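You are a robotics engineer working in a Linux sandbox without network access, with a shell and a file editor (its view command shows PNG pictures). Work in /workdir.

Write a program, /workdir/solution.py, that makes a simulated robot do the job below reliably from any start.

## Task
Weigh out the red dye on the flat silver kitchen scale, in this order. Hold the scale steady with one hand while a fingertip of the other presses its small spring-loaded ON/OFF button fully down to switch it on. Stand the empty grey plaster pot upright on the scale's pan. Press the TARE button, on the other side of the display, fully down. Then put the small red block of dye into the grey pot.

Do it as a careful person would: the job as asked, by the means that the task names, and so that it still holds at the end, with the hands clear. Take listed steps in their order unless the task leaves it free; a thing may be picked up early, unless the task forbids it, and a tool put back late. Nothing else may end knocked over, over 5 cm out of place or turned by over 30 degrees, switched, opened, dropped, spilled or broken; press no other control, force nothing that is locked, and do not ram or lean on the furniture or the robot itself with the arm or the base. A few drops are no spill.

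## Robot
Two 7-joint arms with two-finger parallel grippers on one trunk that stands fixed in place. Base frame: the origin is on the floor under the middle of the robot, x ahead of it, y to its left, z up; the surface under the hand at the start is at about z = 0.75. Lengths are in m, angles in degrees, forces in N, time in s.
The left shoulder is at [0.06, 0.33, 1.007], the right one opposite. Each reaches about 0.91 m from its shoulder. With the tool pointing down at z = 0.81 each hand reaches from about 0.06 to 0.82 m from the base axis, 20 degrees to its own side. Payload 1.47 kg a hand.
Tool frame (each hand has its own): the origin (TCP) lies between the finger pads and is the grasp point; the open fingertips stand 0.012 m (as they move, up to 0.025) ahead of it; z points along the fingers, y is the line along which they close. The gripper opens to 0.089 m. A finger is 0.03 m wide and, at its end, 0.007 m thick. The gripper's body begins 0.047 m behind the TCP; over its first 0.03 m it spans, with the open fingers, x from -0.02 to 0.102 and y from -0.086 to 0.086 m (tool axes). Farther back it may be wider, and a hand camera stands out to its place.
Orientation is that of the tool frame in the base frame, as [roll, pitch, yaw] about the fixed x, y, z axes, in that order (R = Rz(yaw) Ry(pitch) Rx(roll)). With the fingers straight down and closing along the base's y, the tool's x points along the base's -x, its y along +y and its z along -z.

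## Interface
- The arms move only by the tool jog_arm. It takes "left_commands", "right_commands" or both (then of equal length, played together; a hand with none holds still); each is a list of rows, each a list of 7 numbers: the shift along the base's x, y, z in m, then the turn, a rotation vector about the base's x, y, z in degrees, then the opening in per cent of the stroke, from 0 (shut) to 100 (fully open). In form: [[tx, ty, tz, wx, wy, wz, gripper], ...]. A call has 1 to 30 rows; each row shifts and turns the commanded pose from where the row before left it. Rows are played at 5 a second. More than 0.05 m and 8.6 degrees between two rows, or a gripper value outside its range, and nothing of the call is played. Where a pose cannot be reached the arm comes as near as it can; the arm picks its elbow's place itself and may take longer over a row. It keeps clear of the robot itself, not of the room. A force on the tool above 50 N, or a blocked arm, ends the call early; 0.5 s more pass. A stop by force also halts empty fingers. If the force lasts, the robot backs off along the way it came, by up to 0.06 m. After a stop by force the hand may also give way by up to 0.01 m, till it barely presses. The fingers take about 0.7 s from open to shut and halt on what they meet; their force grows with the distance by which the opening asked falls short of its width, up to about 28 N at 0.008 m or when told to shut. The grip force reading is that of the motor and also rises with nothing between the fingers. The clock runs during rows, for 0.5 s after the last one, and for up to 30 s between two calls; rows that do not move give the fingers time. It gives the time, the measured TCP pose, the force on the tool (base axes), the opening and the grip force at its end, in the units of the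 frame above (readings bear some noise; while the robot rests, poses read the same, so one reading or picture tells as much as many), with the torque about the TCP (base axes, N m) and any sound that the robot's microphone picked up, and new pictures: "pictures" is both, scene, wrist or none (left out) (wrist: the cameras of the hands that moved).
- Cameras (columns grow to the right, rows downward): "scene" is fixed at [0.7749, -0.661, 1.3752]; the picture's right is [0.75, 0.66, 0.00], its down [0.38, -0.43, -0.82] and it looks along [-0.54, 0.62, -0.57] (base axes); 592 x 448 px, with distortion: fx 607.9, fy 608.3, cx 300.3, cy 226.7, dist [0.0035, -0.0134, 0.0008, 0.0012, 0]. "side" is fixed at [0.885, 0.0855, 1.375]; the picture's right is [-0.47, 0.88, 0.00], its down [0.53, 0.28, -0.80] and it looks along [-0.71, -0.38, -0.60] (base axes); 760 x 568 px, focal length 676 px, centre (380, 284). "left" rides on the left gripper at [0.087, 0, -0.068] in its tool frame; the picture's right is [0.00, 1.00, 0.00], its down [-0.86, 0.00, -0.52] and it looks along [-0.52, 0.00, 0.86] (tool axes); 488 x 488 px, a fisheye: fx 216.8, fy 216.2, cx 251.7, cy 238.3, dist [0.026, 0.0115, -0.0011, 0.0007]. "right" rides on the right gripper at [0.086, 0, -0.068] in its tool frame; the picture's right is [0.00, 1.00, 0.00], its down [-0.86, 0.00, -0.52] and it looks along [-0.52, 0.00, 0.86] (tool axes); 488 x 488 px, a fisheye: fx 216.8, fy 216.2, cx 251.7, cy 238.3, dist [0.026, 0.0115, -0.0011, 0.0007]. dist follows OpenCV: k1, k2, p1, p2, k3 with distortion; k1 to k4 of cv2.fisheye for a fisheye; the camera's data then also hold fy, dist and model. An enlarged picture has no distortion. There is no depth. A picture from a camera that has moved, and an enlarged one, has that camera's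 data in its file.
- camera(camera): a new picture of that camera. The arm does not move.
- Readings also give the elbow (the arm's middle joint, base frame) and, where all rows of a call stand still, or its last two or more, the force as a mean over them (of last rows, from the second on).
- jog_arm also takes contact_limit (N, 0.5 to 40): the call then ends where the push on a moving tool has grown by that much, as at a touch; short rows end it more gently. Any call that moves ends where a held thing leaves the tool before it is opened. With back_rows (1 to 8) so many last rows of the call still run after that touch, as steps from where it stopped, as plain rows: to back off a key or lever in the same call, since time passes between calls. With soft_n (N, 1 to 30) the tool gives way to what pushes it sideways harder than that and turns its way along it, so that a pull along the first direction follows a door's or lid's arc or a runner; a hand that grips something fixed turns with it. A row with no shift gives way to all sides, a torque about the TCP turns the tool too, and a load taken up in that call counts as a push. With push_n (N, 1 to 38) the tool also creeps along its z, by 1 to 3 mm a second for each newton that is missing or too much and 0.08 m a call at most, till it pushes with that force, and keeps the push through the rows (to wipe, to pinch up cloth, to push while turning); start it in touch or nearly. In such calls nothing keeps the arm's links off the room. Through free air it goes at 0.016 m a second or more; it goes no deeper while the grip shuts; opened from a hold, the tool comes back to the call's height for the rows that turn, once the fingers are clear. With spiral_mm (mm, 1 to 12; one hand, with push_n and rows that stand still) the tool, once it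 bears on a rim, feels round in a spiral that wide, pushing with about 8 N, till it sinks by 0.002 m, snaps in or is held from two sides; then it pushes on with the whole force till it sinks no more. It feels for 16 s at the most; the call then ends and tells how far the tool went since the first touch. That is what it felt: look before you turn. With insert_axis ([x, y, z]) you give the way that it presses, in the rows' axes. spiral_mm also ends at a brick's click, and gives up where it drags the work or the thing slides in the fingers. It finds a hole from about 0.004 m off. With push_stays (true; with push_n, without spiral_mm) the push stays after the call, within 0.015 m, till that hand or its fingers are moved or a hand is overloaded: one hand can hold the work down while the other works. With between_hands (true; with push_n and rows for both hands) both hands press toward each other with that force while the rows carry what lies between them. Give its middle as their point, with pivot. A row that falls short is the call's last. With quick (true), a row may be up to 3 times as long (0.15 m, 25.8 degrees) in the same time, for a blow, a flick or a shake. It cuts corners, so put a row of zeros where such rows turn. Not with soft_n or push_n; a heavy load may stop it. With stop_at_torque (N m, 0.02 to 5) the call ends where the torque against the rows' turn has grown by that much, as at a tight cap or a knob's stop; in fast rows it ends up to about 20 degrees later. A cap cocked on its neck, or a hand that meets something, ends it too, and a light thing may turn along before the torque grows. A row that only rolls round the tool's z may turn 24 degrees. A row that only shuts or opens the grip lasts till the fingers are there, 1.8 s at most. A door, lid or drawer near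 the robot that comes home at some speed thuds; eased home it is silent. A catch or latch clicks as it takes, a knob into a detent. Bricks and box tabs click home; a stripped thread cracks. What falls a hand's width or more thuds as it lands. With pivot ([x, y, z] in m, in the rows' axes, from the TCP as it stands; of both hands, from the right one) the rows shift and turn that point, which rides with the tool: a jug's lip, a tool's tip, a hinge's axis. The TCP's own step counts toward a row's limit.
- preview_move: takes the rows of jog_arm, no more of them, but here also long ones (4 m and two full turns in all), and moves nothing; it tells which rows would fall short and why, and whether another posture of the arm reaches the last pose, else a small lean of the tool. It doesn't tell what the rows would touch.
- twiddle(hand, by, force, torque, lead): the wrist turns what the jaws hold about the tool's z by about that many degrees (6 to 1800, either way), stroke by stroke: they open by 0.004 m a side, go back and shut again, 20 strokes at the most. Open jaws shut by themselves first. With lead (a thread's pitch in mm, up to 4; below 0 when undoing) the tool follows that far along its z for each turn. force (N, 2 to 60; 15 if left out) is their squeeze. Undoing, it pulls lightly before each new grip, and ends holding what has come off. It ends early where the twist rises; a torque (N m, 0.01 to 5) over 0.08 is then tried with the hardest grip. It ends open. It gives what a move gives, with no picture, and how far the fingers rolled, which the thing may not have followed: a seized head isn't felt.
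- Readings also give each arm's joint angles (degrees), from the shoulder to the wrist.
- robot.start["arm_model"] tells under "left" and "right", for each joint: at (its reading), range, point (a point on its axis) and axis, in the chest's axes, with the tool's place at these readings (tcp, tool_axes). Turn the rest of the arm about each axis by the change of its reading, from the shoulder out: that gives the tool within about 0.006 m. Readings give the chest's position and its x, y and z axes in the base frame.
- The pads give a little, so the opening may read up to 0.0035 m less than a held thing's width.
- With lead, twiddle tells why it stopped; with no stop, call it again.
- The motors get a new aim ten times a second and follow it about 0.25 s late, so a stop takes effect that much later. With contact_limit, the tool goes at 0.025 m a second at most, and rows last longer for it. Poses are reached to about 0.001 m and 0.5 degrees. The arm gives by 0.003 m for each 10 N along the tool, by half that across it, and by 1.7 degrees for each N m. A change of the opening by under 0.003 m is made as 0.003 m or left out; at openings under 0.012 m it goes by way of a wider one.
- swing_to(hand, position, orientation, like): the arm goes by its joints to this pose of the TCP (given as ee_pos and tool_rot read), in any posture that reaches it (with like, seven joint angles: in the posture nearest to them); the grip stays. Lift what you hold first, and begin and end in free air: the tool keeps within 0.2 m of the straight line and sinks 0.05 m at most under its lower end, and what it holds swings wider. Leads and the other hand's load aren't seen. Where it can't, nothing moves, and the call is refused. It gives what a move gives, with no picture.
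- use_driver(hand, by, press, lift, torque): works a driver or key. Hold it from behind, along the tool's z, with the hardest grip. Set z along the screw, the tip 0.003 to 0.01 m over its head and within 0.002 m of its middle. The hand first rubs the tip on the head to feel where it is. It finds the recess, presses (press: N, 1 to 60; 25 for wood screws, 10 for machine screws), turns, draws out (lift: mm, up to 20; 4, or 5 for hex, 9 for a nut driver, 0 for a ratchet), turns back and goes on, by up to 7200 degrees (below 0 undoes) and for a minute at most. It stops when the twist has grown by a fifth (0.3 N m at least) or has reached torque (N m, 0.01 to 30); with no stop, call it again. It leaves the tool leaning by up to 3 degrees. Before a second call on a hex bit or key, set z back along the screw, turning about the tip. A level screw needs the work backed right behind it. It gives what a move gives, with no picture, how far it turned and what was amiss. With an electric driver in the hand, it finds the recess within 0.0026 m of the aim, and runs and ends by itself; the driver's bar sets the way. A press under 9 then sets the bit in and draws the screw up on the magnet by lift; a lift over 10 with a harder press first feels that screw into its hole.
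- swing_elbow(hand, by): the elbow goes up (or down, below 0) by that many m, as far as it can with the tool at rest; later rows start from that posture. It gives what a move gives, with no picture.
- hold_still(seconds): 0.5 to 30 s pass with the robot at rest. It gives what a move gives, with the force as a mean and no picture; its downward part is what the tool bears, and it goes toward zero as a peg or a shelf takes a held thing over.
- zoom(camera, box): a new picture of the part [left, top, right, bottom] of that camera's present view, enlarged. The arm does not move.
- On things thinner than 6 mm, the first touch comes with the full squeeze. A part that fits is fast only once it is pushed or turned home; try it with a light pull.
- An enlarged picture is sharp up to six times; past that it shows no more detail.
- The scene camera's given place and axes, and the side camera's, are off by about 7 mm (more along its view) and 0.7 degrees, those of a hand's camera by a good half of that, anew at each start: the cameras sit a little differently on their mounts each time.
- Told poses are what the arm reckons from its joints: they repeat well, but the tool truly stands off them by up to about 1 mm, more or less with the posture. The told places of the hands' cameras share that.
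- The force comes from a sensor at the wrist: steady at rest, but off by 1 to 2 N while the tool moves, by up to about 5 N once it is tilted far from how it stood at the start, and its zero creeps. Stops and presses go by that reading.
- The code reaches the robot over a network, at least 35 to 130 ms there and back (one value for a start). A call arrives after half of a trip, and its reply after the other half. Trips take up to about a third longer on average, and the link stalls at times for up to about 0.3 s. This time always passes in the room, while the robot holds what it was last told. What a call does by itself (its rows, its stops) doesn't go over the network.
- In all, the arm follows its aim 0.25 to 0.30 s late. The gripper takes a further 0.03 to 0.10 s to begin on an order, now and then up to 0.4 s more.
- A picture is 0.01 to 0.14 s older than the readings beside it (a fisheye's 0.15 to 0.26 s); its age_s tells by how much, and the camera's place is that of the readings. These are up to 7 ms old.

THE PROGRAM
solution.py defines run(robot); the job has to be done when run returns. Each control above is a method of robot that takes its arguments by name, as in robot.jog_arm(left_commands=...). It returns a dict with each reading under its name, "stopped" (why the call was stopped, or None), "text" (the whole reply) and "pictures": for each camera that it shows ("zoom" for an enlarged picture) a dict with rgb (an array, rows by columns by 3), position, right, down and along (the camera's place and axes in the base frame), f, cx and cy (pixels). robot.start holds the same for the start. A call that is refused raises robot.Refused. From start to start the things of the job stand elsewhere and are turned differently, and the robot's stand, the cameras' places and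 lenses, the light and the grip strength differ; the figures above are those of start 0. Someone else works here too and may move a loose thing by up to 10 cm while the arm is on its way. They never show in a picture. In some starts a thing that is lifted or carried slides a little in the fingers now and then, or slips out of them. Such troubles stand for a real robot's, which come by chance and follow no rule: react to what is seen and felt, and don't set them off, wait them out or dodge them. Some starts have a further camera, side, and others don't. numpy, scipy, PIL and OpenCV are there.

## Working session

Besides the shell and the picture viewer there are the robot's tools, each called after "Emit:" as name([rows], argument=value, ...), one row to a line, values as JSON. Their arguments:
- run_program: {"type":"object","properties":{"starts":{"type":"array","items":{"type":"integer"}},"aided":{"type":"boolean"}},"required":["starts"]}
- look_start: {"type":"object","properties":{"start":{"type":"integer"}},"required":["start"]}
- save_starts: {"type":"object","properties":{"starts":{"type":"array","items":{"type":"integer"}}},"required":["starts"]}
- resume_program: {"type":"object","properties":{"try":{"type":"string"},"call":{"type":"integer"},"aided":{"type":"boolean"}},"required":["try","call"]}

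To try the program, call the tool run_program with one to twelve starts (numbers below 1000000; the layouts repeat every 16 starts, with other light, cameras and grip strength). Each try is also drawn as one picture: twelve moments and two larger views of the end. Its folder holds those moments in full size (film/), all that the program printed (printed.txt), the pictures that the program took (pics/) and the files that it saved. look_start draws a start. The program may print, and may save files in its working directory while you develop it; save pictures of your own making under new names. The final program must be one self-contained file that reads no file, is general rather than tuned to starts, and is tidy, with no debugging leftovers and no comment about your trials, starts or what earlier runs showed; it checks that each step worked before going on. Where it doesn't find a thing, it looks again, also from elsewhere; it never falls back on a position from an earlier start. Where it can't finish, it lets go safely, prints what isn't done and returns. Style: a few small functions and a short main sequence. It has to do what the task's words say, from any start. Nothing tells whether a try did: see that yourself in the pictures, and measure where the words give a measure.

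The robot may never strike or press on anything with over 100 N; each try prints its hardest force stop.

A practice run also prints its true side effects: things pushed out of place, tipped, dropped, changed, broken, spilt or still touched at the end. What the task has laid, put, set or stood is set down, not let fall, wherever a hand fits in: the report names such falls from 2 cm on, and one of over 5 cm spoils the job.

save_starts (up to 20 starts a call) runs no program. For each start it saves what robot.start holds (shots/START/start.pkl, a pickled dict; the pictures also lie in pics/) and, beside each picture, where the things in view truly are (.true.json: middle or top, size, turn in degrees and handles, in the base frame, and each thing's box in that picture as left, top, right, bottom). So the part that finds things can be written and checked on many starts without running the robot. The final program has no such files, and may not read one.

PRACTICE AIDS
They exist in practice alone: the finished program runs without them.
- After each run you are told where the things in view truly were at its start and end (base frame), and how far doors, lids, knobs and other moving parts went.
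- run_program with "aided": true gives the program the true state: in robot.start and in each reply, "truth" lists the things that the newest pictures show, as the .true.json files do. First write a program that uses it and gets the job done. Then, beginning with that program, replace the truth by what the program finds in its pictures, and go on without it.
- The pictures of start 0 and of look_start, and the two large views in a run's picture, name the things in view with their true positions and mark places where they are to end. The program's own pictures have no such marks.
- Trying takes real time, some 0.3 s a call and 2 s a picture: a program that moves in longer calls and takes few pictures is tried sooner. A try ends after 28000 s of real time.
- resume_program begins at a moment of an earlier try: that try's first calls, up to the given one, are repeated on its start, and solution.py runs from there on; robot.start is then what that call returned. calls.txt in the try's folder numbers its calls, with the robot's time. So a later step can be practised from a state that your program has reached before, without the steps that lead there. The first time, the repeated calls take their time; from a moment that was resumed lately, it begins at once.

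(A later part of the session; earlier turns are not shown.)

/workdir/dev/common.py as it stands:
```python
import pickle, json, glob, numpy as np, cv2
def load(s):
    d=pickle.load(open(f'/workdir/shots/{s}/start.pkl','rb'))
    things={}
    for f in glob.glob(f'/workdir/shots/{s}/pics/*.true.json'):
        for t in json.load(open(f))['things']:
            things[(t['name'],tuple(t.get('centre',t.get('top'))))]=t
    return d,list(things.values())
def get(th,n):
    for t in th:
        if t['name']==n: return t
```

Emit:
run_program(starts=[0], aided=true)

```text
start 0: the program crashed; ended at 44 s after 36 calls; force stops 0; side effects: none; picture: runs/003_start0/film.png
truly, at the start (base frame, m): kitchen scale middle [0.424, -0.103, 0.759], turned -178.0 degrees; scale power button middle [0.471, -0.027, 0.769], slid to -0.0 (shut 0.0, open 0.001); candle pot middle [0.262, -0.328, 0.777], turned 54.0 degrees; scale pan top [0.424, -0.115, 0.768], turned -178.0 degrees; tare button middle [0.373, -0.03, 0.769], slid to -0.0 (shut 0.0, open 0.001); block of candle dye middle [0.28, -0.082, 0.758], turned -111.0 degrees; cork middle [0.451, 0.214, 0.966], turned -35.0 degrees; cork middle [0.389, 0.219, 0.965], turned -36.0 degrees; oil bottle middle [0.451, 0.214, 0.857], turned -35.0 degrees; note spike middle [0.509, 0.102, 0.865], turned -28.0 degrees; oil bottle middle [0.389, 0.219, 0.856], turned -36.0 degrees; cork middle [0.384, 0.297, 0.963], turned -1.0 degrees; cork middle [0.47, 0.334, 0.968], turned -15.0 degrees; note spike middle [0.661, 0.021, 0.865], turned -34.0 degrees; note spike middle [0.642, 0.109, 0.865], turned -32.0 degrees; confetti paper cup middle [0.468, -0.448, 0.784], turned -39.0 degrees
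truly, at the end (base frame, m): kitchen scale middle [0.424, -0.103, 0.759], turned -178.0 degrees; scale power button middle [0.471, -0.027, 0.769], slid to -0.0 (shut 0.0, open 0.001); candle pot middle [0.308, -0.247, 0.777], turned 51.0 degrees; scale pan top [0.424, -0.115, 0.768], turned -178.0 degrees; tare button middle [0.373, -0.03, 0.769], slid to -0.0 (shut 0.0, open 0.001); block of candle dye middle [0.28, -0.082, 0.758], turned -111.0 degrees; cork middle [0.389, 0.219, 0.965], turned -36.0 degrees; cork middle [0.451, 0.214, 0.966], turned -35.0 degrees; cork middle [0.384, 0.297, 0.963], turned -1.0 degrees; red-taped note spike middle [0.573, -0.254, 0.866], turned -37.0 degrees; oil bottle middle [0.389, 0.219, 0.856], turned -36.0 degrees; oil bottle middle [0.451, 0.214, 0.857], turned -35.0 degrees; confetti paper cup middle [0.468, -0.448, 0.784], turned -39.0 degrees; cork middle [0.47, 0.334, 0.968], turned -15.0 degrees; note spike middle [0.509, 0.102, 0.865], turned -28.0 degrees; oil bottle middle [0.384, 0.297, 0.855], turned -1.0 degrees
truly, parts that move: scale power button slides from 0 (shut) to 1 (open) mm: -0 at the start, -0 to 1 on the way, -0 at the end; tare button slides from 0 (shut) to 1 (open) mm: -0 at the start, -0 to -0 on the way, -0 at the end
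3] [-180.0, 0.1, 180.0] F [0.3, -0.2, 0.3] T [0.04, 0.05, -0.01] w 0.036 0.2 [-48.4, -52.0, 65.1, 145.2, 48.9, 71.5, 164.6] None
32.7 right [0.2624, -0.2855, 0.849] [179.9, 0.1, -179.9] F [0.4, 0.0, 0.6] T [-0.01, 0.06, 0.0] w 0.036 0.2 [-23.4, -61.6, 43.2, 173.7, 41.2, 66.2, 161.2] None
35.6 right [0.262, -0.2864, 0.8056] [-180.0, -0.1, 180.0] F [0.4, -0.2, 0.5] T [0.02, 0.06, 0.0] w 0.036 0.1 [-7.3, -43.0, 29.9, 178.9, 29.4, 44.0, 173.4] None
37.4 right [0.2621, -0.2865, 0.8058] [-179.9, -0.1, 180.0] F [0.5, -0.1, 0.6] T [0.0, 0.11, -0.04] w 0.0112 27.7 [-7.3, -43.1, 30.0, 178.9, 29.3, 44.1, 173.5] None
   extra {"right joints allow a turn about the tool's z of": [0.0, -360.0]}
39.9 right [0.2629, -0.2854, 0.87] [179.8, -0.1, 180.0] F [-0.3, -0.7, -2.1] T [0.21, -0.06, 0.0] w 0.0112 28.2 [-19.3, -60.8, 35.1, 171.8, 33.0, 67.7, 165.7] None
   extra {"right joints allow a turn about the tool's z of": [30.0, -360.0]}
41.9 right [0.262, -0.286, 0.8701] [179.8, -0.1, 180.0] F [-0.2, -0.1, -2.1] T [0.12, -0.03, -0.01] w 0.0112 27.8 [-19.2, -61.1, 34.8, 172.0, 32.8, 67.9, 165.6] None
   extra {"right joints allow a turn about the tool's z of": [30.0, -360.0]}
44.0 right [0.3301, -0.1964, 0.8564] [-179.9, -0.2, -180.0] F [0.0, -0.4, 0.2] T [0.05, -0.01, 0.0] w 0.0 23.2 [-35.6, -46.5, 62.8, 155.6, 47.6, 60.9, 169.4] stopped in row 6 (right hand): the held thing left the tool; the commanded pose is now the measured one
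   extra {"right joints allow a turn about the tool's z of": [20.0, -360.0], 'stopped in row 6 (right hand)': 'the held thing left the tool; the commanded pose is now the measured one'}
Traceback (most recent call last):
  File "solution.py", line 65, in run
    extra(x.go('right',[0.424,-0.115+0.042,0.805],down(0),step=0.002,contact_limit=3))
          ~~~~^^^^^^^^^^^^^^^^^^^^^^^^^^^^^^^^^^^^^^^^^^^^^^^^^^^^^^^^^^^^^^^^^^^^^^^
  File "solution.py", line 16, in go
    s.last=s.r.jog_arm(**{h+'_commands':s.rows(h,p,R,g,step)},**k)
           ~~~~~~~~~~~^^^^^^^^^^^^^^^^^^^^^^^^^^^^^^^^^^^^^^^^^^^^
Refused: the rows must be a list of 1 to 30 entries
```

```bash
cd /workdir/runs/003_start0; grep -v '^   extra {"[a-z]* joints allow[^:]*: \[[-0-9., ]*\]}$' printed.txt | head -40 | cut -c1-330; cat > /workdir/dev/mont.py <<'E'
import sys,cv2,numpy as np
def mont(files,out,cols=4,h=400):
    ims=[]
    for f in files:
        im=cv2.imread(f) if isinstance(f,str) else f
        im=cv2.resize(im,(int(im.shape[1]*h/im.shape[0]),h),interpolation=cv2.INTER_AREA)
        if isinstance(f,str): cv2.putText(im,f.split('/')[-1][:-4],(3,16),0,0.55,(0,255,0),2)
        ims.append(im)
    rows=[np.hstack(ims[i:i+cols]) for i in range(0,len(ims),cols)]
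    W=max(r.shape[1] for r in rows)
    cv2.imwrite(out,np.vstack([np.pad(r,((0,0),(0,W-r.shape[1]),(0,0))) for r in rows]))
if __name__=='__main__': mont(sys.argv[3:],'/workdir/dev/a.png',int(sys.argv[1]),int(sys.argv[2]))
E
python3 /workdir/dev/mont.py 4 400 $(ls pics/*.png | grep -v 000_)
```

```text
1.7 left [0.4403, -0.0301, 1.0299] [-179.9, 0.0, 179.9] F [0.1, 0.0, -0.2] T [0.01, 0.02, -0.01] w 0.0 22.2 [29.0, 9.1, 15.7, 95.9, -2.5, 75.3, -134.9] None
4.3 right [0.3699, -0.1901, 1.0298] [-179.8, 0.1, -180.0] F [0.3, -0.2, 0.6] T [0.02, 0.04, 0.0] w 0.0 22.3 [-49.5, -52.9, 50.2, 129.3, 37.6, 90.7, 167.0] None
6.3 right [0.3698, -0.19, 0.8054] [179.9, -0.1, 180.0] F [0.3, -0.3, 0.4] T [0.05, 0.04, -0.01] w 0.0 23.2 [-56.9, -48.5, 84.4, 149.7, 62.1, 57.7, 159.5] None
8.9 right [0.3703, -0.1902, 0.7904] [179.9, 0.0, 180.0] F [-0.4, 0.0, 0.7] T [-0.02, -0.05, 0.0] w 0.0 21.8 [-59.2, -47.8, 88.4, 149.8, 64.5, 55.3, 158.4] stopped in row 10 (right hand): the force on the tool changed by as much as was asked; the commanded pose now lies on the row's line, as far along as the tool got
   extra {"right joints allow a turn about the tool's z of": [20.0, -360.0], 'stopped in row 10 (right hand)': "the force on the tool changed by as much as was asked; the commanded pose now lies on the row's line, as far along as the tool got"}
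10.4 right [0.3703, -0.1902, 0.7904] [179.8, 0.0, 180.0] F [-2.4, -0.2, 6.2] T [0.02, 0.04, 0.01] w 0.0 22.7 [-59.3, -47.8, 88.4, 149.8, 64.5, 55.3, 158.3] None
12.3 left [0.4707, -0.027, 0.8201] [-180.0, 0.0, 179.9] F [0.2, 0.0, 0.0] T [-0.02, 0.03, -0.01] w 0.0 22.5 [28.0, 25.3, 14.2, 109.7, -8.3, 45.9, -133.5] None
13.5 left [0.4712, -0.0271, 0.798] [-179.9, 0.0, -180.0] F [0.4, 0.2, -0.1] T [-0.05, 0.05, 0.0] w 0.0 22.4 [28.2, 27.7, 13.8, 110.4, -9.3, 43.0, -132.8] None
14.8 left [0.4704, -0.0268, 0.7966] [-179.9, 0.0, 179.9] F [0.4, 0.0, 0.2] T [-0.01, 0.06, -0.01] w 0.0 22.7 [28.2, 27.8, 13.8, 110.5, -9.3, 42.8, -132.8] None
[-2.4, -0.2, 6.5]
16.1 left [0.4705, -0.0268, 0.7967] [-179.9, 0.0, 179.9] F [0.4, 0.0, 0.0] T [-0.01, 0.05, 0.0] w 0.0 21.8 [28.2, 27.8, 13.8, 110.5, -9.3, 42.8, -132.8] None
[-2.3, -0.2, 6.5]
17.3 left [0.4705, -0.0266, 0.7956] [-179.9, 0.0, 179.9] F [0.2, 0.1, 0.2] T [-0.02, 0.03, -0.01] w 0.0 22.7 [28.2, 27.9, 13.8, 110.5, -9.4, 42.7, -132.7] None
[-2.4, -0.1, 6.6]
18.6 left [0.4702, -0.0267, 0.7948] [-179.9, 0.0, 179.9] F [0.5, 0.2, 0.0] T [-0.02, 0.06, 0.0] w 0.0 22.0 [28.2, 28.0, 13.8, 110.6, -9.4, 42.5, -132.7] None
[-2.3, -0.2, 6.5]
19.9 left [0.4704, -0.0267, 0.7939] [-179.9, 0.0, 179.9] F [0.5, -0.2, 0.6] T [0.0, 0.05, 0.0] w 0.0 22.4 [28.2, 28.0, 13.7, 110.6, -9.4, 42.4, -132.7] None
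[-2.2, -0.1, 6.4]
21.2 left [0.471, -0.0273, 0.7934] [-180.0, 0.0, 179.9] F [0.4, 0.7, 1.5] T [0.0, 0.1, 0.0] w 0.0 22.9 [28.3, 28.2, 13.7, 110.3, -9.5, 42.5, -132.6] None
   extra {"left joints allow a turn about the tool's z of": [70.0, -340.0], 'heard': 'click'}
[-2.2, -0.2, 6.3]
22.5 left [0.4711, -0.0273, 0.793] [-179.9, 0.0, 179.9] F [0.6, 0.0, 1.8] T [0.01, 0.05, 0.0] w 0.0 22.2 [28.3, 28.3, 13.7, 110.4, -9.5, 42.4, -132.6] None
[-2.2, -0.2, 6.3]
23.8 left [0.4711, -0.0275, 0.7928] [-180.0, 0.0, 179.9] F [-0.2, 0.9, 4.4] T [0.03, 0.1, 0.01] w 0.0 21.4 [28.3, 28.3, 13.7, 110.4, -9.6, 42.4, -132.6] None
[-2.2, -0.3, 6.3]
25.0 left [0.4711, -0.0275, 0.7928] [-180.0, 0.0, 179.9] F [-0.1, 1.1, 4.2] T [0.0, 0.1, 0.01] w 0.0 22.3 [28.3, 28.3, 13.7, 110.4, -9.6, 42.4, -132.6] None
[-2.1, -0.2, 6.4]
26.3 left [0.4711, -0.0275, 0.7928] [-180.0, 0.0, 179.9] F [-1.1, 1.9, 6.5] T [0.03, 0.11, 0.01] w 0.0 22.0 [28.3, 28.3, 13.7, 110.3, -9.6, 42.4, -132.6] None
[-1.9, -0.3, 6.1]
27.4 left [0.471, -0.0264, 0.8166] [180.0, 0.0, -179.6] F [0.3, 0.0, 0.2] T [-0.01, 0.06, 0.0] w 0.0 22.7 [27.6, 25.6, 14.4, 110.0, -8.7, 45.4, -132.8] None
29.6 left [0.4002, 0.0504, 1.0498] [180.0, 0.2, 179.9] F [0.6, 0.1, -0.1] T [-0.02, 0.07, -0.01] w 0.0 22.5 [22.1, -8.0, 16.1, 111.7, 2.2, 75.8, -142.5] None
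30.9 right [0.3694, -0.1902, 0.8983] [-180.0, 0.1, 180.0] F [0.3, -0.2, 0.3] T [0.04, 0.05, -0.01] w 0.036 0.2 [-48.4, -52.0, 65.1, 145.2, 48.9, 71.5, 164.6] None
32.7 right [0.2624, -0.2855, 0.849] [179.9, 0.1, -179.9] F [0.4, 0.0, 0.6] T [-0.01, 0.06, 0.0] w 0.036 0.2 [-23.4, -61.6, 43.2, 173.7, 41.2, 66.2, 161.2] None
35.6 right [0.262, -0.2864, 0.8056] [-180.0, -0.1, 180.0] F [0.4, -0.2, 0.5] T [0.02, 0.06, 0.0] w 0.036 0.1 [-7.3, -43.0, 29.9, 178.9, 29.4, 44.0, 173.4] None
37.4 right [0.2621, -0.2865, 0.8058] [-179.9, -0.1, 180.0] F [0.5, -0.1, 0.6] T [0.0, 0.11, -0.04] w 0.0112 27.7 [-7.3, -43.1, 30.0, 178.9, 29.3, 44.1, 173.5] None
39.9 right [0.2629, -0.2854, 0.87] [179.8, -0.1, 180.0] F [-0.3, -0.7, -2.1] T [0.21, -0.06, 0.0] w 0.0112 28.2 [-19.3, -60.8, 35.1, 171.8, 33.0, 67.7, 165.7] None
41.9 right [0.262, -0.286, 0.8701] [179.8, -0.1, 180.0] F [-0.2, -0.1, -2.1] T [0.12, -0.03, -0.01] w 0.0112 27.8 [-19.2, -61.1, 34.8, 172.0, 32.8, 67.9, 165.6] None
44.0 right [0.3301, -0.1964, 0.8564] [-179.9, -0.2, -180.0] F [0.0, -0.4, 0.2] T [0.05, -0.01, 0.0] w 0.0 23.2 [-35.6, -46.5, 62.8, 155.6, 47.6, 60.9, 169.4] stopped in row 6 (right hand): the held thing left the tool; the commanded pose is now the measured one
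   extra {"right joints allow a turn about the tool's z of": [20.0, -360.0], 'stopped in row 6 (right hand)': 'the held thing left the tool; the commanded pose is now the measured one'}
Traceback (most recent call last):
```

View /workdir/dev/a.png

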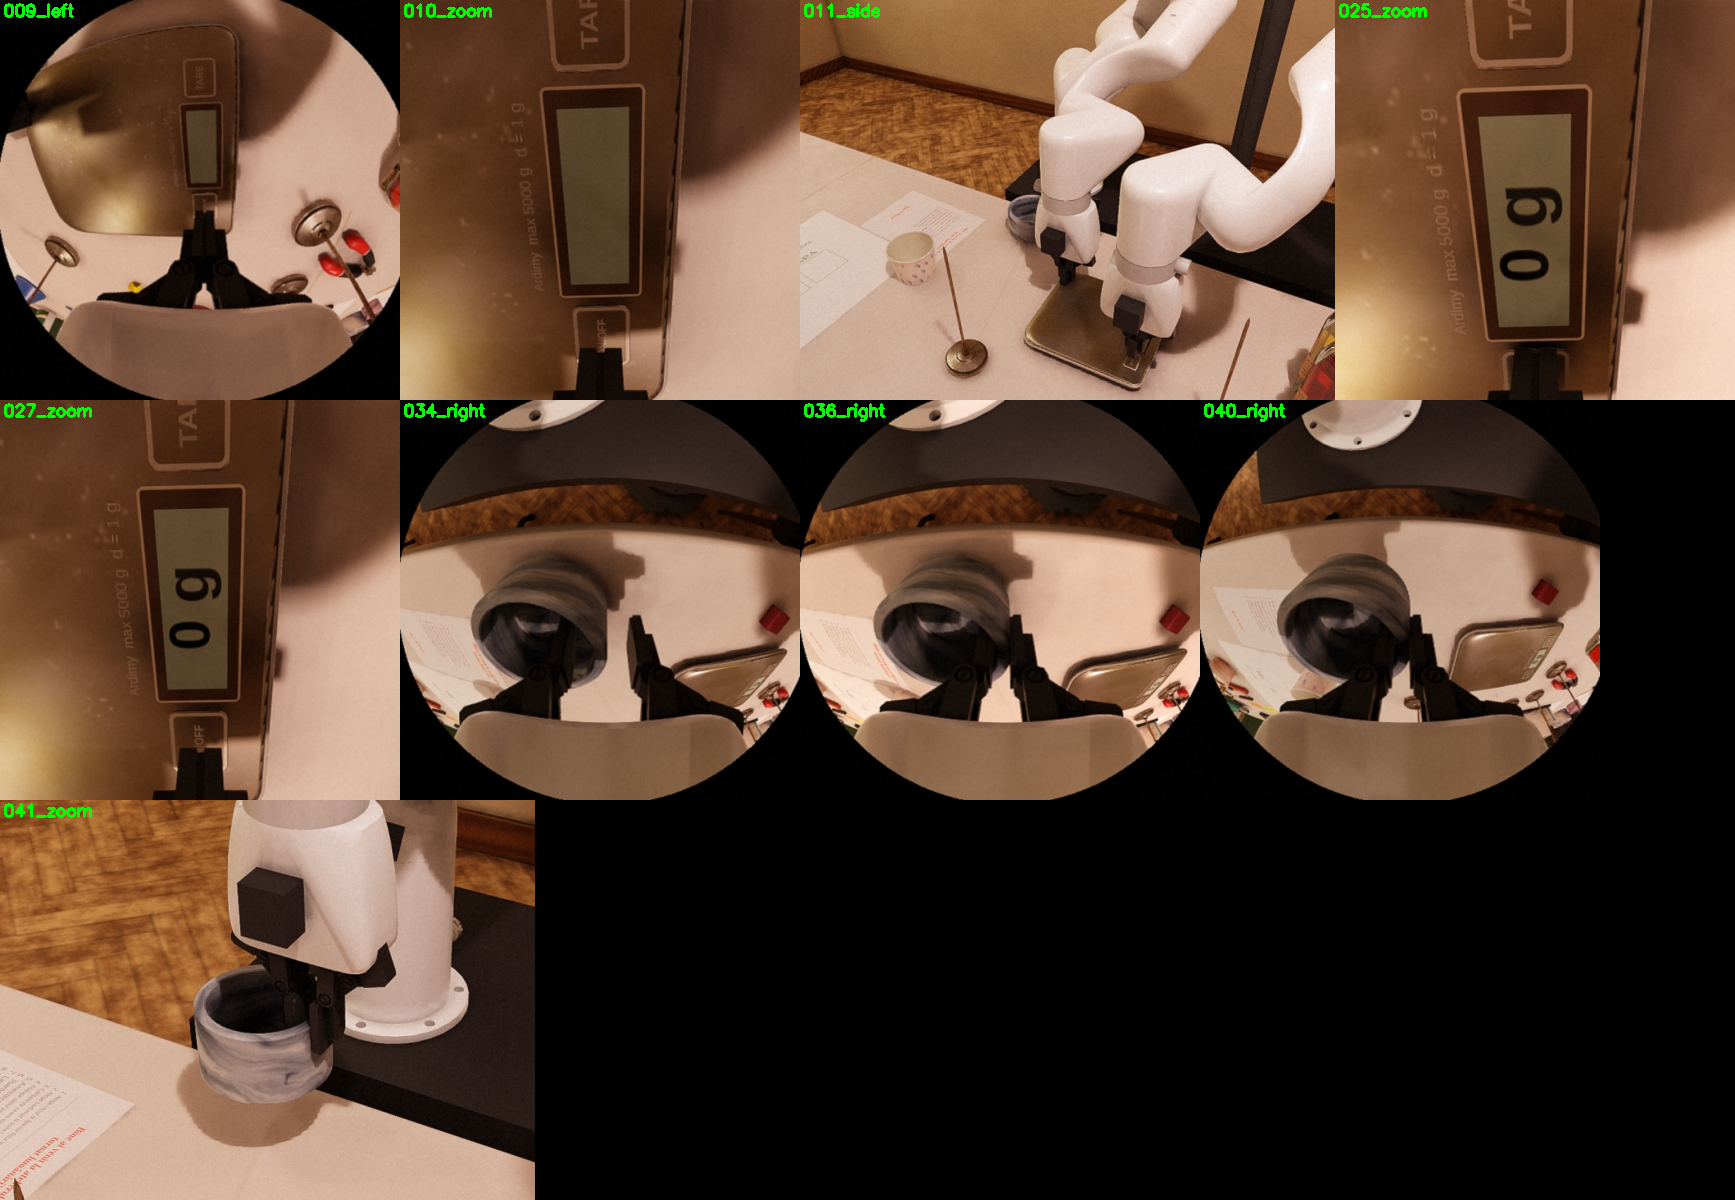

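```bash
cd /workdir/runs/003_start0; cat >> /workdir/dev/common.py <<'E'

def project(pic,P):
    P=np.asarray(P,float)
    d=P-pic['position']
    x,y,z=d@pic['right'],d@pic['down'],d@pic['along']
    k=pic.get('dist'); fx=pic['f']; fy=pic.get('fy',fx)
    if pic.get('model')=='fisheye':
        r=np.hypot(x,y)+1e-12; t=np.arctan2(r,z); t2=t*t
        s=t*(1+t2*(k[0]+t2*(k[1]+t2*(k[2]+t2*k[3]))))/r
        a,b=x*s,y*s
    else:
        z=np.maximum(z,1e-3); a,b=x/z,y/z
        if k is not None:
            r2=np.minimum(a*a+b*b,1.5); g=1+r2*(k[0]+r2*(k[1]+r2*k[4]))
            a,b=a*g+2*k[2]*a*b+k[3]*(r2+2*a*a),b*g+k[2]*(r2+2*b*b)+2*k[3]*a*b
    return np.stack([fx*a+pic['cx'],fy*b+pic['cy']],-1)
def sample(pic,P):
    uv=project(pic,P).astype(np.float32)
    return cv2.remap(pic['rgb'],uv[...,0],uv[...,1],cv2.INTER_LINEAR)
def plane(c,yaw,z,hw,hh,res):
    u,v=np.meshgrid(np.arange(-hw,hw+1e-9,res),np.arange(hh,-hh-1e-9,-res))
    cs,sn=np.cos(np.radians(yaw)),np.sin(np.radians(yaw))
    return np.stack([c[0]+cs*u-sn*v,c[1]+sn*u+cs*v,u*0+z],-1)
def loadpic(f):
    p=json.load(open(f[:-4]+'.json'))
    p={k:(np.array(v) if isinstance(v,list) else v) for k,v in p.items()}
    p['rgb']=cv2.imread(f)[:,:,::-1].copy(); return p
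E
cd /workdir/dev; python3 -c "
from common import *; from mont import mont
P=pickle.load(open('../runs/003_start0/pics.pkl','rb')) if 0 else None
a=[sample(loadpic(f),plane((0.424,-0.103),-178,0.768,0.12,0.12,0.0003))[:,:,::-1].copy() for f in ['../runs/003_start0/pics/040_right.png','../runs/002_start0/pics/003_zoom.png','../runs/003_start0/pics/009_left.png']]
mont(a,'a.png',3,640)
"; cat ../runs/003_start0/calls.txt | tail -5
```

```text
31 39.9 s jog_arm
32 41.9 s jog_arm
33 42.0 s camera
34 42.2 s zoom
35 44.0 s jog_arm
```

View /workdir/dev/a.png

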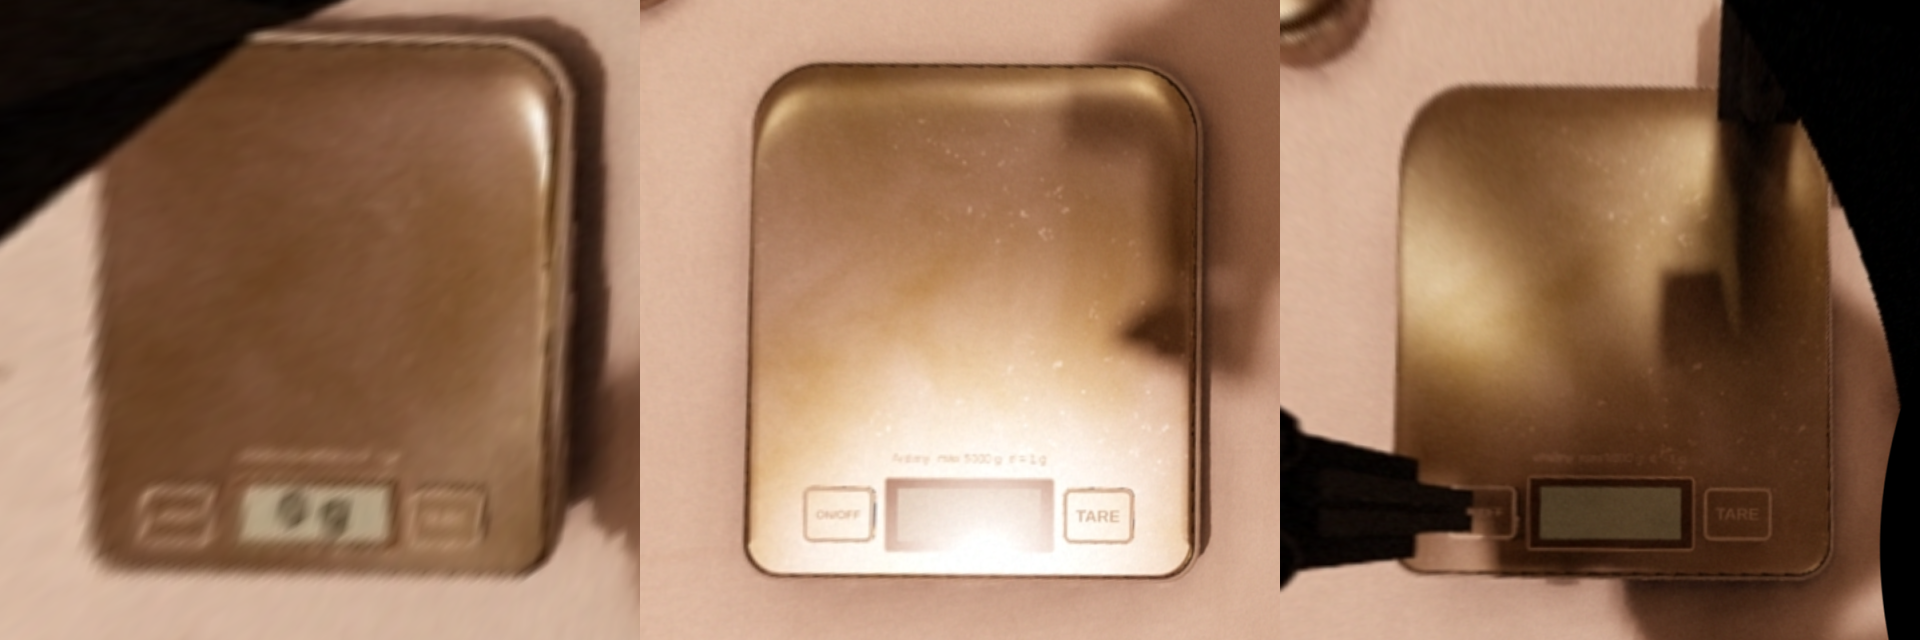

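Emit:
save_starts(starts=[16,17,18,19,20,21,22,23,24,25,26,27,28,29,30,31,32,33,34,35])

```text
shots/16: start.pkl, pics/000_scene.true.json, pics/000_right.true.json, pics/000_left.true.json, pics/000_side.true.json
shots/17: start.pkl, pics/000_scene.true.json, pics/000_right.true.json, pics/000_left.true.json, pics/000_side.true.json
shots/18: start.pkl, pics/000_scene.true.json, pics/000_right.true.json, pics/000_left.true.json, pics/000_side.true.json
shots/19: start.pkl, pics/000_scene.true.json, pics/000_right.true.json, pics/000_left.true.json, pics/000_side.true.json
shots/20: start.pkl, pics/000_scene.true.json, pics/000_right.true.json, pics/000_left.true.json, pics/000_side.true.json
shots/21: start.pkl, pics/000_scene.true.json, pics/000_right.true.json, pics/000_left.true.json, pics/000_side.true.json
shots/22: start.pkl, pics/000_scene.true.json, pics/000_right.true.json, pics/000_left.true.json, pics/000_side.true.json
shots/23: start.pkl, pics/000_scene.true.json, pics/000_right.true.json, pics/000_left.true.json, pics/000_side.true.json
shots/24: start.pkl, pics/000_scene.true.json, pics/000_right.true.json, pics/000_left.true.json, pics/000_side.true.json
shots/25: start.pkl, pics/000_scene.true.json, pics/000_right.true.json, pics/000_left.true.json, pics/000_side.true.json
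shots/26: start.pkl, pics/000_scene.true.json, pics/000_right.true.json, pics/000_left.true.json, pics/000_side.true.json
shots/27: start.pkl, pics/000_scene.true.json, pics/000_right.true.json, pics/000_left.true.json, pics/000_side.true.json
shots/28: start.pkl, pics/000_scene.true.json, pics/000_right.true.json, pics/000_left.true.json, pics/000_side.true.json
shots/29: start.pkl, pics/000_scene.true.json, pics/000_right.true.json, pics/000_left.true.json, pics/000_side.true.json
shots/30: start.pkl, pics/000_scene.true.json, pics/000_right.true.json, pics/000_left.true.json, pics/000_side.true.json
shots/31: start.pkl, pics/000_scene.true.json, pics/000_right.true.json, pics/000_left.true.json, pics/000_side.true.json
shots/32: start.pkl, pics/000_scene.true.json, pics/000_right.true.json, pics/000_left.true.json, pics/000_side.true.json
shots/33: start.pkl, pics/000_scene.true.json, pics/000_right.true.json, pics/000_left.true.json, pics/000_side.true.json
shots/34: start.pkl, pics/000_scene.true.json, pics/000_right.true.json, pics/000_left.true.json, pics/000_side.true.json
shots/35: start.pkl, pics/000_scene.true.json, pics/000_right.true.json, pics/000_left.true.json, pics/000_side.true.json
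```

Emit:
save_starts(starts=[36,37,38,39,40,41,42,43,44,45,46,47,48,49,50,51,52,53,54,55])

```text
shots/36: start.pkl, pics/000_scene.true.json, pics/000_right.true.json, pics/000_left.true.json, pics/000_side.true.json
shots/37: start.pkl, pics/000_scene.true.json, pics/000_right.true.json, pics/000_left.true.json, pics/000_side.true.json
shots/38: start.pkl, pics/000_scene.true.json, pics/000_right.true.json, pics/000_left.true.json, pics/000_side.true.json
shots/39: start.pkl, pics/000_scene.true.json, pics/000_right.true.json, pics/000_left.true.json, pics/000_side.true.json
shots/40: start.pkl, pics/000_scene.true.json, pics/000_right.true.json, pics/000_left.true.json, pics/000_side.true.json
shots/41: start.pkl, pics/000_scene.true.json, pics/000_right.true.json, pics/000_left.true.json, pics/000_side.true.json
shots/42: start.pkl, pics/000_scene.true.json, pics/000_right.true.json, pics/000_left.true.json, pics/000_side.true.json
shots/43: start.pkl, pics/000_scene.true.json, pics/000_right.true.json, pics/000_left.true.json, pics/000_side.true.json
shots/44: start.pkl, pics/000_scene.true.json, pics/000_right.true.json, pics/000_left.true.json, pics/000_side.true.json
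shots/45: start.pkl, pics/000_scene.true.json, pics/000_right.true.json, pics/000_left.true.json, pics/000_side.true.json
shots/46: start.pkl, pics/000_scene.true.json, pics/000_right.true.json, pics/000_left.true.json, pics/000_side.true.json
shots/47: start.pkl, pics/000_scene.true.json, pics/000_right.true.json, pics/000_left.true.json, pics/000_side.true.json
shots/48: start.pkl, pics/000_scene.true.json, pics/000_right.true.json, pics/000_left.true.json, pics/000_side.true.json
shots/49: start.pkl, pics/000_scene.true.json, pics/000_right.true.json, pics/000_left.true.json, pics/000_side.true.json
shots/50: start.pkl, pics/000_scene.true.json, pics/000_right.true.json, pics/000_left.true.json, pics/000_side.true.json
shots/51: start.pkl, pics/000_scene.true.json, pics/000_right.true.json, pics/000_left.true.json, pics/000_side.true.json
shots/52: start.pkl, pics/000_scene.true.json, pics/000_right.true.json, pics/000_left.true.json, pics/000_side.true.json
shots/53: start.pkl, pics/000_scene.true.json, pics/000_right.true.json, pics/000_left.true.json, pics/000_side.true.json
shots/54: start.pkl, pics/000_scene.true.json, pics/000_right.true.json, pics/000_left.true.json, pics/000_side.true.json
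shots/55: start.pkl, pics/000_scene.true.json, pics/000_right.true.json, pics/000_left.true.json, pics/000_side.true.json
```

Emit:
save_starts(starts=[56,57,58,59,60,61,62,63,64,65,66,67,68,69,70,71,72,73,74,75])

```text
shots/56: start.pkl, pics/000_scene.true.json, pics/000_right.true.json, pics/000_left.true.json, pics/000_side.true.json
shots/57: start.pkl, pics/000_scene.true.json, pics/000_right.true.json, pics/000_left.true.json, pics/000_side.true.json
shots/58: start.pkl, pics/000_scene.true.json, pics/000_right.true.json, pics/000_left.true.json, pics/000_side.true.json
shots/59: start.pkl, pics/000_scene.true.json, pics/000_right.true.json, pics/000_left.true.json, pics/000_side.true.json
shots/60: start.pkl, pics/000_scene.true.json, pics/000_right.true.json, pics/000_left.true.json, pics/000_side.true.json
shots/61: start.pkl, pics/000_scene.true.json, pics/000_right.true.json, pics/000_left.true.json, pics/000_side.true.json
shots/62: start.pkl, pics/000_scene.true.json, pics/000_right.true.json, pics/000_left.true.json, pics/000_side.true.json
shots/63: start.pkl, pics/000_scene.true.json, pics/000_right.true.json, pics/000_left.true.json, pics/000_side.true.json
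shots/64: start.pkl, pics/000_scene.true.json, pics/000_right.true.json, pics/000_left.true.json, pics/000_side.true.json
shots/65: start.pkl, pics/000_scene.true.json, pics/000_right.true.json, pics/000_left.true.json, pics/000_side.true.json
shots/66: start.pkl, pics/000_scene.true.json, pics/000_right.true.json, pics/000_left.true.json, pics/000_side.true.json
shots/67: start.pkl, pics/000_scene.true.json, pics/000_right.true.json, pics/000_left.true.json, pics/000_side.true.json
shots/68: start.pkl, pics/000_scene.true.json, pics/000_right.true.json, pics/000_left.true.json, pics/000_side.true.json
shots/69: start.pkl, pics/000_scene.true.json, pics/000_right.true.json, pics/000_left.true.json, pics/000_side.true.json
shots/70: start.pkl, pics/000_scene.true.json, pics/000_right.true.json, pics/000_left.true.json, pics/000_side.true.json
shots/71: start.pkl, pics/000_scene.true.json, pics/000_right.true.json, pics/000_left.true.json, pics/000_side.true.json
shots/72: start.pkl, pics/000_scene.true.json, pics/000_right.true.json, pics/000_left.true.json, pics/000_side.true.json
shots/73: start.pkl, pics/000_scene.true.json, pics/000_right.true.json, pics/000_left.true.json, pics/000_side.true.json
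shots/74: start.pkl, pics/000_scene.true.json, pics/000_right.true.json, pics/000_left.true.json, pics/000_side.true.json
shots/75: start.pkl, pics/000_scene.true.json, pics/000_right.true.json, pics/000_left.true.json, pics/000_side.true.json
```

```bash
cd /workdir/dev; python3 -c "
from common import *
for s in [0,16,32,48,64,2,18,34,50,66,5,21,37]:
    d,th=load(s)
    print(s,d['left_ee_pos'],d['right_ee_pos'],list(d['pictures']),d['pictures']['scene']['position'],d['pictures']['scene']['f'],d['pictures']['left']['f'],[(get(th,n) or {}).get('centre') for n in ('kitchen scale','candle pot','block of candle dye')])
print(sum('side' in load(s)[0]['pictures'] for s in range(76)))
for s in range(16):
    d,th=load(s); print(s,d['left_joint angles'],d['right_joint angles'])
"
cat > kin.py <<'E'
import numpy as np
from scipy.spatial.transform import Rotation as Rot
class Arm:
    def __init__(s,start,hand):
        m=start['arm_model'][hand]; A=np.array(start['chest axes']); o=np.array(start['chest position'])
        s.at=np.radians(m['at']); s.lo,s.hi=np.radians(m['range']).T
        s.points=np.array(m['point'])@A+o; s.axes=np.array(m['axis'])@A; s.axes/=np.linalg.norm(s.axes,axis=1)[:,None]
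        s.tcp=np.array(m['tcp'])@A+o; s.tool=(np.array(m['tool_axes'])@A).T
    def fk(s,q):
        q=np.atleast_2d(q); n=len(q); R=np.tile(np.eye(3),(n,1,1)); t=np.zeros((n,3)); P=[];Z=[]
        for i in range(7):
            p=R@s.points[i]+t; P.append(p); Z.append(R@s.axes[i])
            R=R@Rot.from_rotvec(np.outer(q[:,i]-s.at[i],s.axes[i])).as_matrix(); t=p-R@s.points[i]
        return R@s.tcp+t,R@s.tool,np.stack(P,1),np.stack(Z,1)
    def ik(s,q,p,R,it=5):
        q=np.atleast_2d(q).copy()
        for _ in range(it):
            t,Rt,P,Z=s.fk(q)
            e=np.concatenate([p-t,0.3*Rot.from_matrix(R@Rt.transpose(0,2,1)).as_rotvec()],1)
            J=np.concatenate([np.cross(Z,t[:,None]-P),0.3*Z],2)
            q+=(J@np.linalg.solve(J.transpose(0,2,1)@J+1e-5*np.eye(6),e[...,None]))[...,0]
        return q
E
python3 - <<'E'
import re,sys
sys.path.insert(0,'/workdir/dev')
from common import *; from kin import *
np.set_printoptions(precision=1,suppress=True,linewidth=200)
d,_=load(0)
arms={h:Arm(d,h) for h in('left','right')}; q={h:np.radians(d[h+'_joint angles']) for h in arms}
for l in open('/workdir/runs/003_start0/printed.txt'):
    m=re.match(r'[\d.]+ (left|right) ',l)
    if not m: continue
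    h=m[1]; L=[eval(x) for x in re.findall(r'\[[^\]]*\]',l)]
    p=np.array(L[0]);R=Rot.from_euler('xyz',L[1],degrees=True).as_matrix(); a=arms[h]
    p0=a.fk(q[h])[0][0]; qq=q[h]
    if np.linalg.norm(p-p0)<0.02: continue
    for f in np.linspace(0,1,11): qq=a.ik(qq,p0+(p-p0)*f,R)
    q[h]=np.radians(L[4]); print(h,np.degrees(qq[0])-L[4],1000*(a.fk(q[h])[0][0]-p))
E
```

```text
0 [0.4629, 0.0085, 1.0336] [0.4509, -0.4676, 1.1182] ['scene', 'right', 'left', 'side'] [ 0.7749 -0.661   1.3752] 607.9 216.8 [[0.424, -0.103, 0.759], [0.262, -0.328, 0.777], [0.28, -0.082, 0.758]]
16 [0.4624, 0.0156, 1.1171] [0.4258, -0.3931, 1.0945] ['scene', 'right', 'left', 'side'] [ 0.8324 -0.271   1.444 ] 570.5 216.8 [[0.424, -0.103, 0.759], [0.262, -0.328, 0.777], [0.28, -0.082, 0.758]]
32 [0.4628, 0.0015, 1.044] [0.3668, -0.3894, 1.0854] ['scene', 'right', 'left', 'side'] [ 0.9203 -0.4061  1.7964] 607.9 216.8 [[0.424, -0.103, 0.759], [0.262, -0.328, 0.777], [0.28, -0.082, 0.758]]
48 [0.4604, 0.0458, 0.9945] [0.428, -0.5079, 1.1114] ['scene', 'right', 'left', 'side'] [ 0.0834 -0.7714  1.5079] 607.9 216.8 [[0.424, -0.103, 0.759], [0.262, -0.328, 0.777], [0.28, -0.082, 0.758]]
64 [0.4602, 0.0498, 0.9954] [0.4532, -0.3894, 1.0499] ['scene', 'right', 'left', 'side'] [ 0.7465 -0.1597  1.5218] 575.4 216.8 [[0.424, -0.103, 0.759], [0.262, -0.328, 0.777], [0.28, -0.082, 0.758]]
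2 [0.3549, 0.1653, 1.1079] [0.3624, -0.1485, 1.0868] ['scene', 'right', 'left', 'side'] [1.0052 0.4272 1.3601] 561.0 216.8 [[0.594, 0.186, 0.759], [0.645, -0.102, 0.777], [0.537, -0.244, 0.758]]
18 [0.3582, 0.1582, 1.117] [0.3773, -0.103, 1.0881] ['scene', 'right', 'left', 'side'] [ 0.7142 -0.4192  1.5533] 464.2 216.8 [[0.594, 0.186, 0.759], [0.645, -0.102, 0.777], [0.537, -0.244, 0.758]]
34 [0.354, 0.1672, 1.1063] [0.3777, -0.1028, 1.0777] ['scene', 'right', 'left', 'side'] [0.9343 0.0833 1.5823] 576.9 216.8 [[0.594, 0.186, 0.759], [0.645, -0.102, 0.777], [0.537, -0.244, 0.758]]
50 [0.3924, 0.2452, 1.0785] [0.4485, -0.1139, 1.0509] ['scene', 'right', 'left', 'side'] [1.0391 0.0173 1.4977] 579.5 216.8 [[0.594, 0.186, 0.759], [0.645, -0.102, 0.777], [0.537, -0.244, 0.758]]
66 [0.458, 0.2746, 1.0323] [0.3665, -0.1368, 1.0949] ['scene', 'right', 'left', 'side'] [ 0.8981 -0.5118  1.3482] 549.6 216.8 [[0.594, 0.186, 0.759], [0.645, -0.102, 0.777], [0.537, -0.244, 0.758]]
5 [0.4523, 0.0977, 1.0358] [0.3579, -0.1584, 1.0926] ['scene', 'right', 'left', 'side'] [ 0.8805 -0.4783  1.7865] 607.9 216.8 [[0.387, 0.063, 0.759], [0.334, -0.262, 0.777], [0.282, -0.095, 0.758]]
21 [0.3771, 0.1062, 1.0728] [0.4199, -0.1948, 1.0588] ['scene', 'right', 'left', 'side'] [ 0.9318 -0.0677  1.3368] 607.9 216.8 [[0.387, 0.063, 0.759], [0.334, -0.262, 0.777], [0.282, -0.095, 0.758]]
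37 [0.3705, 0.1262, 1.0832] [0.522, -0.3354, 1.032] ['scene', 'right', 'left', 'side'] [-0.1115  0.3433  1.4711] 544.9 216.8 [[0.387, 0.063, 0.759], [0.334, -0.262, 0.777], [0.282, -0.095, 0.758]]
76
0 [26.1, 7.3, 13.4, 97.5, -1.8, 75.4, -140.1] [-67.9, -16.2, 40.6, 104.3, 10.4, 88.1, 151.2]
1 [39.5, -18.1, -3.9, 115.4, -1.2, 82.6, -144.1] [88.4, -46.5, -49.3, 111.1, -34.1, 101.2, -137.6]
2 [61.1, -29.6, -23.0, 118.8, -11.1, 88.8, -139.0] [58.8, -26.5, -21.4, 120.6, -9.4, 84.4, -139.5]
3 [60.7, -33.1, -22.9, 119.2, -12.3, 91.8, -139.3] [82.6, -27.6, -47.4, 114.6, -20.0, 85.0, -139.6]
4 [32.7, -9.7, 6.4, 104.5, 1.1, 85.2, -141.1] [74.0, -44.4, -39.2, 120.0, -26.5, 96.5, -139.5]
5 [27.6, -4.5, 2.9, 110.6, 0.2, 73.9, -149.6] [64.0, -29.1, -25.4, 120.5, -11.8, 86.6, -137.5]
6 [32.7, -7.7, 8.3, 110.6, 1.1, 77.0, -139.5] [-60.3, -11.2, 42.4, 114.0, 7.8, 74.4, 159.5]
7 [32.9, -10.1, 6.2, 105.5, 1.1, 84.5, -141.2] [66.1, -31.0, -52.2, 122.7, -24.5, 78.6, -156.6]
8 [34.9, 12.7, 8.0, 80.7, -1.8, 86.8, -137.3] [-69.5, -31.9, 43.9, 122.9, 21.7, 81.9, 146.5]
9 [51.6, -18.3, -13.7, 110.7, -4.2, 87.2, -141.3] [66.9, -22.6, -55.1, 116.2, -18.7, 77.8, -161.9]
10 [-60.0, -19.8, 48.1, 117.7, 15.0, 76.3, 162.7] [38.9, -12.3, -0.3, 112.0, -0.1, 80.4, -141.4]
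11 [37.0, -10.4, 2.0, 104.2, 0.4, 86.2, -141.1] [75.3, -44.0, -39.2, 117.2, -26.3, 98.5, -139.3]
12 [39.9, -12.6, -1.4, 111.0, -0.3, 81.6, -141.4] [77.2, -37.8, -42.3, 117.8, -24.4, 91.8, -139.3]
13 [32.7, -7.6, 8.3, 111.1, 1.1, 76.5, -139.4] [-65.1, -39.8, 43.8, 121.0, 26.3, 90.0, 151.2]
14 [38.0, -13.6, -0.8, 106.1, 0.0, 87.5, -142.6] [72.8, -43.9, -41.1, 125.9, -27.1, 89.9, -139.4]
15 [39.7, -14.3, -13.8, 115.5, -3.4, 78.4, -152.9] [82.3, -25.0, -49.0, 119.4, -19.0, 78.2, -140.0]
left [ 0.2 -0.1 -0.2  0.1  0.1 -0.1 -0. ] [ 0.7  0.2 -0. ]
right [ 2.9  2.4 -0.9  0.3 -2.  -1.9  2.1] [-0.1 -0.4 -0.3]
right [ 0.1  0.   0.1 -0.  -0.1  0.   0.1] [ 0.4 -0.5  0.2]
left [ 1.  -0.2 -1.1  0.2  0.6 -0.1 -0.4] [ 0.4 -1.1  0.5]
left [ 0.1 -0.1 -0.2  0.   0.2 -0.1 -0.1] [-0.5 -0.1 -0.6]
left [ 1.  -0.1 -0.9  0.1 -0.1  0.   0.1] [ 0.8 -0.3  0.1]
right [-0.5 -0.9  0.2 -0.1  0.7  0.7 -0.5] [-0.1 -0.  -0.2]
right [-7.6 -6.8  7.5 -1.1  7.6  7.  -6.4] [ 0.  -0.7 -0.1]
right [-15.8  -8.7  21.2  -2.1  19.8   9.8 -13.5] [0.3 0.  0.1]
right [ 10.    4.4 -10.4   1.   -9.8  -4.6   8.2] [ 0.2 -0.   0.1]
right [ 9.1  9.1 -7.9  1.4 -9.5 -7.2  7.6] [0.5 0.2 0.2]
```

```bash
cd /workdir/dev; cat > overlay.py <<'E'
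from common import *; from kin import *; from mont import mont
HAND=np.array([[0,0.03,-0.072,0.028],[0,-0.03,-0.072,0.028],[0,0,-0.075,0.03],[0,0.018,-0.115,0.038],[0,-0.018,-0.115,0.038],
 [-0.038,0,-0.085,0.026],[0.06,0,-0.085,0.012],[0.092,0,-0.075,0.021],[0,0,-0.16,0.042],[0,0.045,-0.16,0.012],[0,0,-0.205,0.042],[0,0,-0.25,0.045]])
def spheres(a,q,w):
    t,R,P,Z=[x[0] for x in a.fk(np.radians(q))]
    F=[[0,s*(w/2+y),z,r] for s in(1,-1) for y,z,r in((0.003,0.01,0.014),(0.008,-0.012,0.016),(0.012,-0.035,0.022))]
    H=np.vstack([HAND,F]); S=[[*(t+R@h[:3]),h[3]] for h in H]
    W=P[5]; side=Z[5]; back=Z[4]*np.sign(Z[4]@(P[3]-W))
    for b,s,r in((0,0,0.042),(0,0.058,0.042),(0.05,0.055,0.037),(0.1,0.04,0.037),(0.15,0.012,0.043),(0.2,0,0.046),(0.26,0.01,0.05),(0.32,0.045,0.055)):
        S.append([*(W+b*back+s*side),r])
    for f,s,r in((1,0.06,0.055),(1,0,0.055),(0.7,0,0.055),(0.35,0.04,0.06),(0,0.06,0.06),(0,0,0.06)):
        S.append([*(P[0]+f*((P[3] if f==1 else P[2])-P[0])+s*(Z[3] if f==1 else Z[1])),r])
    return np.array(S)
def draw(pic,S,k=2):
    im=cv2.resize(pic['rgb'][:,:,::-1],None,fx=k,fy=k,interpolation=cv2.INTER_CUBIC)
    im=(255*(im/255)**0.6).astype(np.uint8)
    for s in S:
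        z=(s[:3]-pic['position'])@pic['along']
        if z<0.1: continue
        u=project(pic,s[:3])*k; cv2.circle(im,(int(u[0]),int(u[1])),int(k*pic['f']*s[3]/z),(0,255,0),1,cv2.LINE_AA)
    return im
if __name__=='__main__':
    d,_=load(0); L,R=Arm(d,'left'),Arm(d,'right'); o=[]
    o.append(draw(loadpic('../runs/002_start0/pics/014_side.png'),np.vstack([spheres(L,[8.4, 28.0, 46.1, 106.0, -23.9, 56.2, -175.3],0),spheres(R,[-45.5, -54.3, 40.5, 157.8, 33.6, 71.9, 149.6],0.044)])))
    o.append(draw(loadpic('../runs/002_start0/pics/009_scene.png'),spheres(L,[32.7, 21.1, 17.8, 107.2, -7.9, 52.9, -125.9],0)))
    for s,c in((5,'scene'),(1,'side')):
        d,_=load(s); o.append(draw(d['pictures'][c],np.vstack([spheres(Arm(d,h),d[h+'_joint angles'],0.089) for h in('left','right')])))
    mont(o,'a.png',2,700)
E
python3 overlay.py
```

```text
(no output)
```

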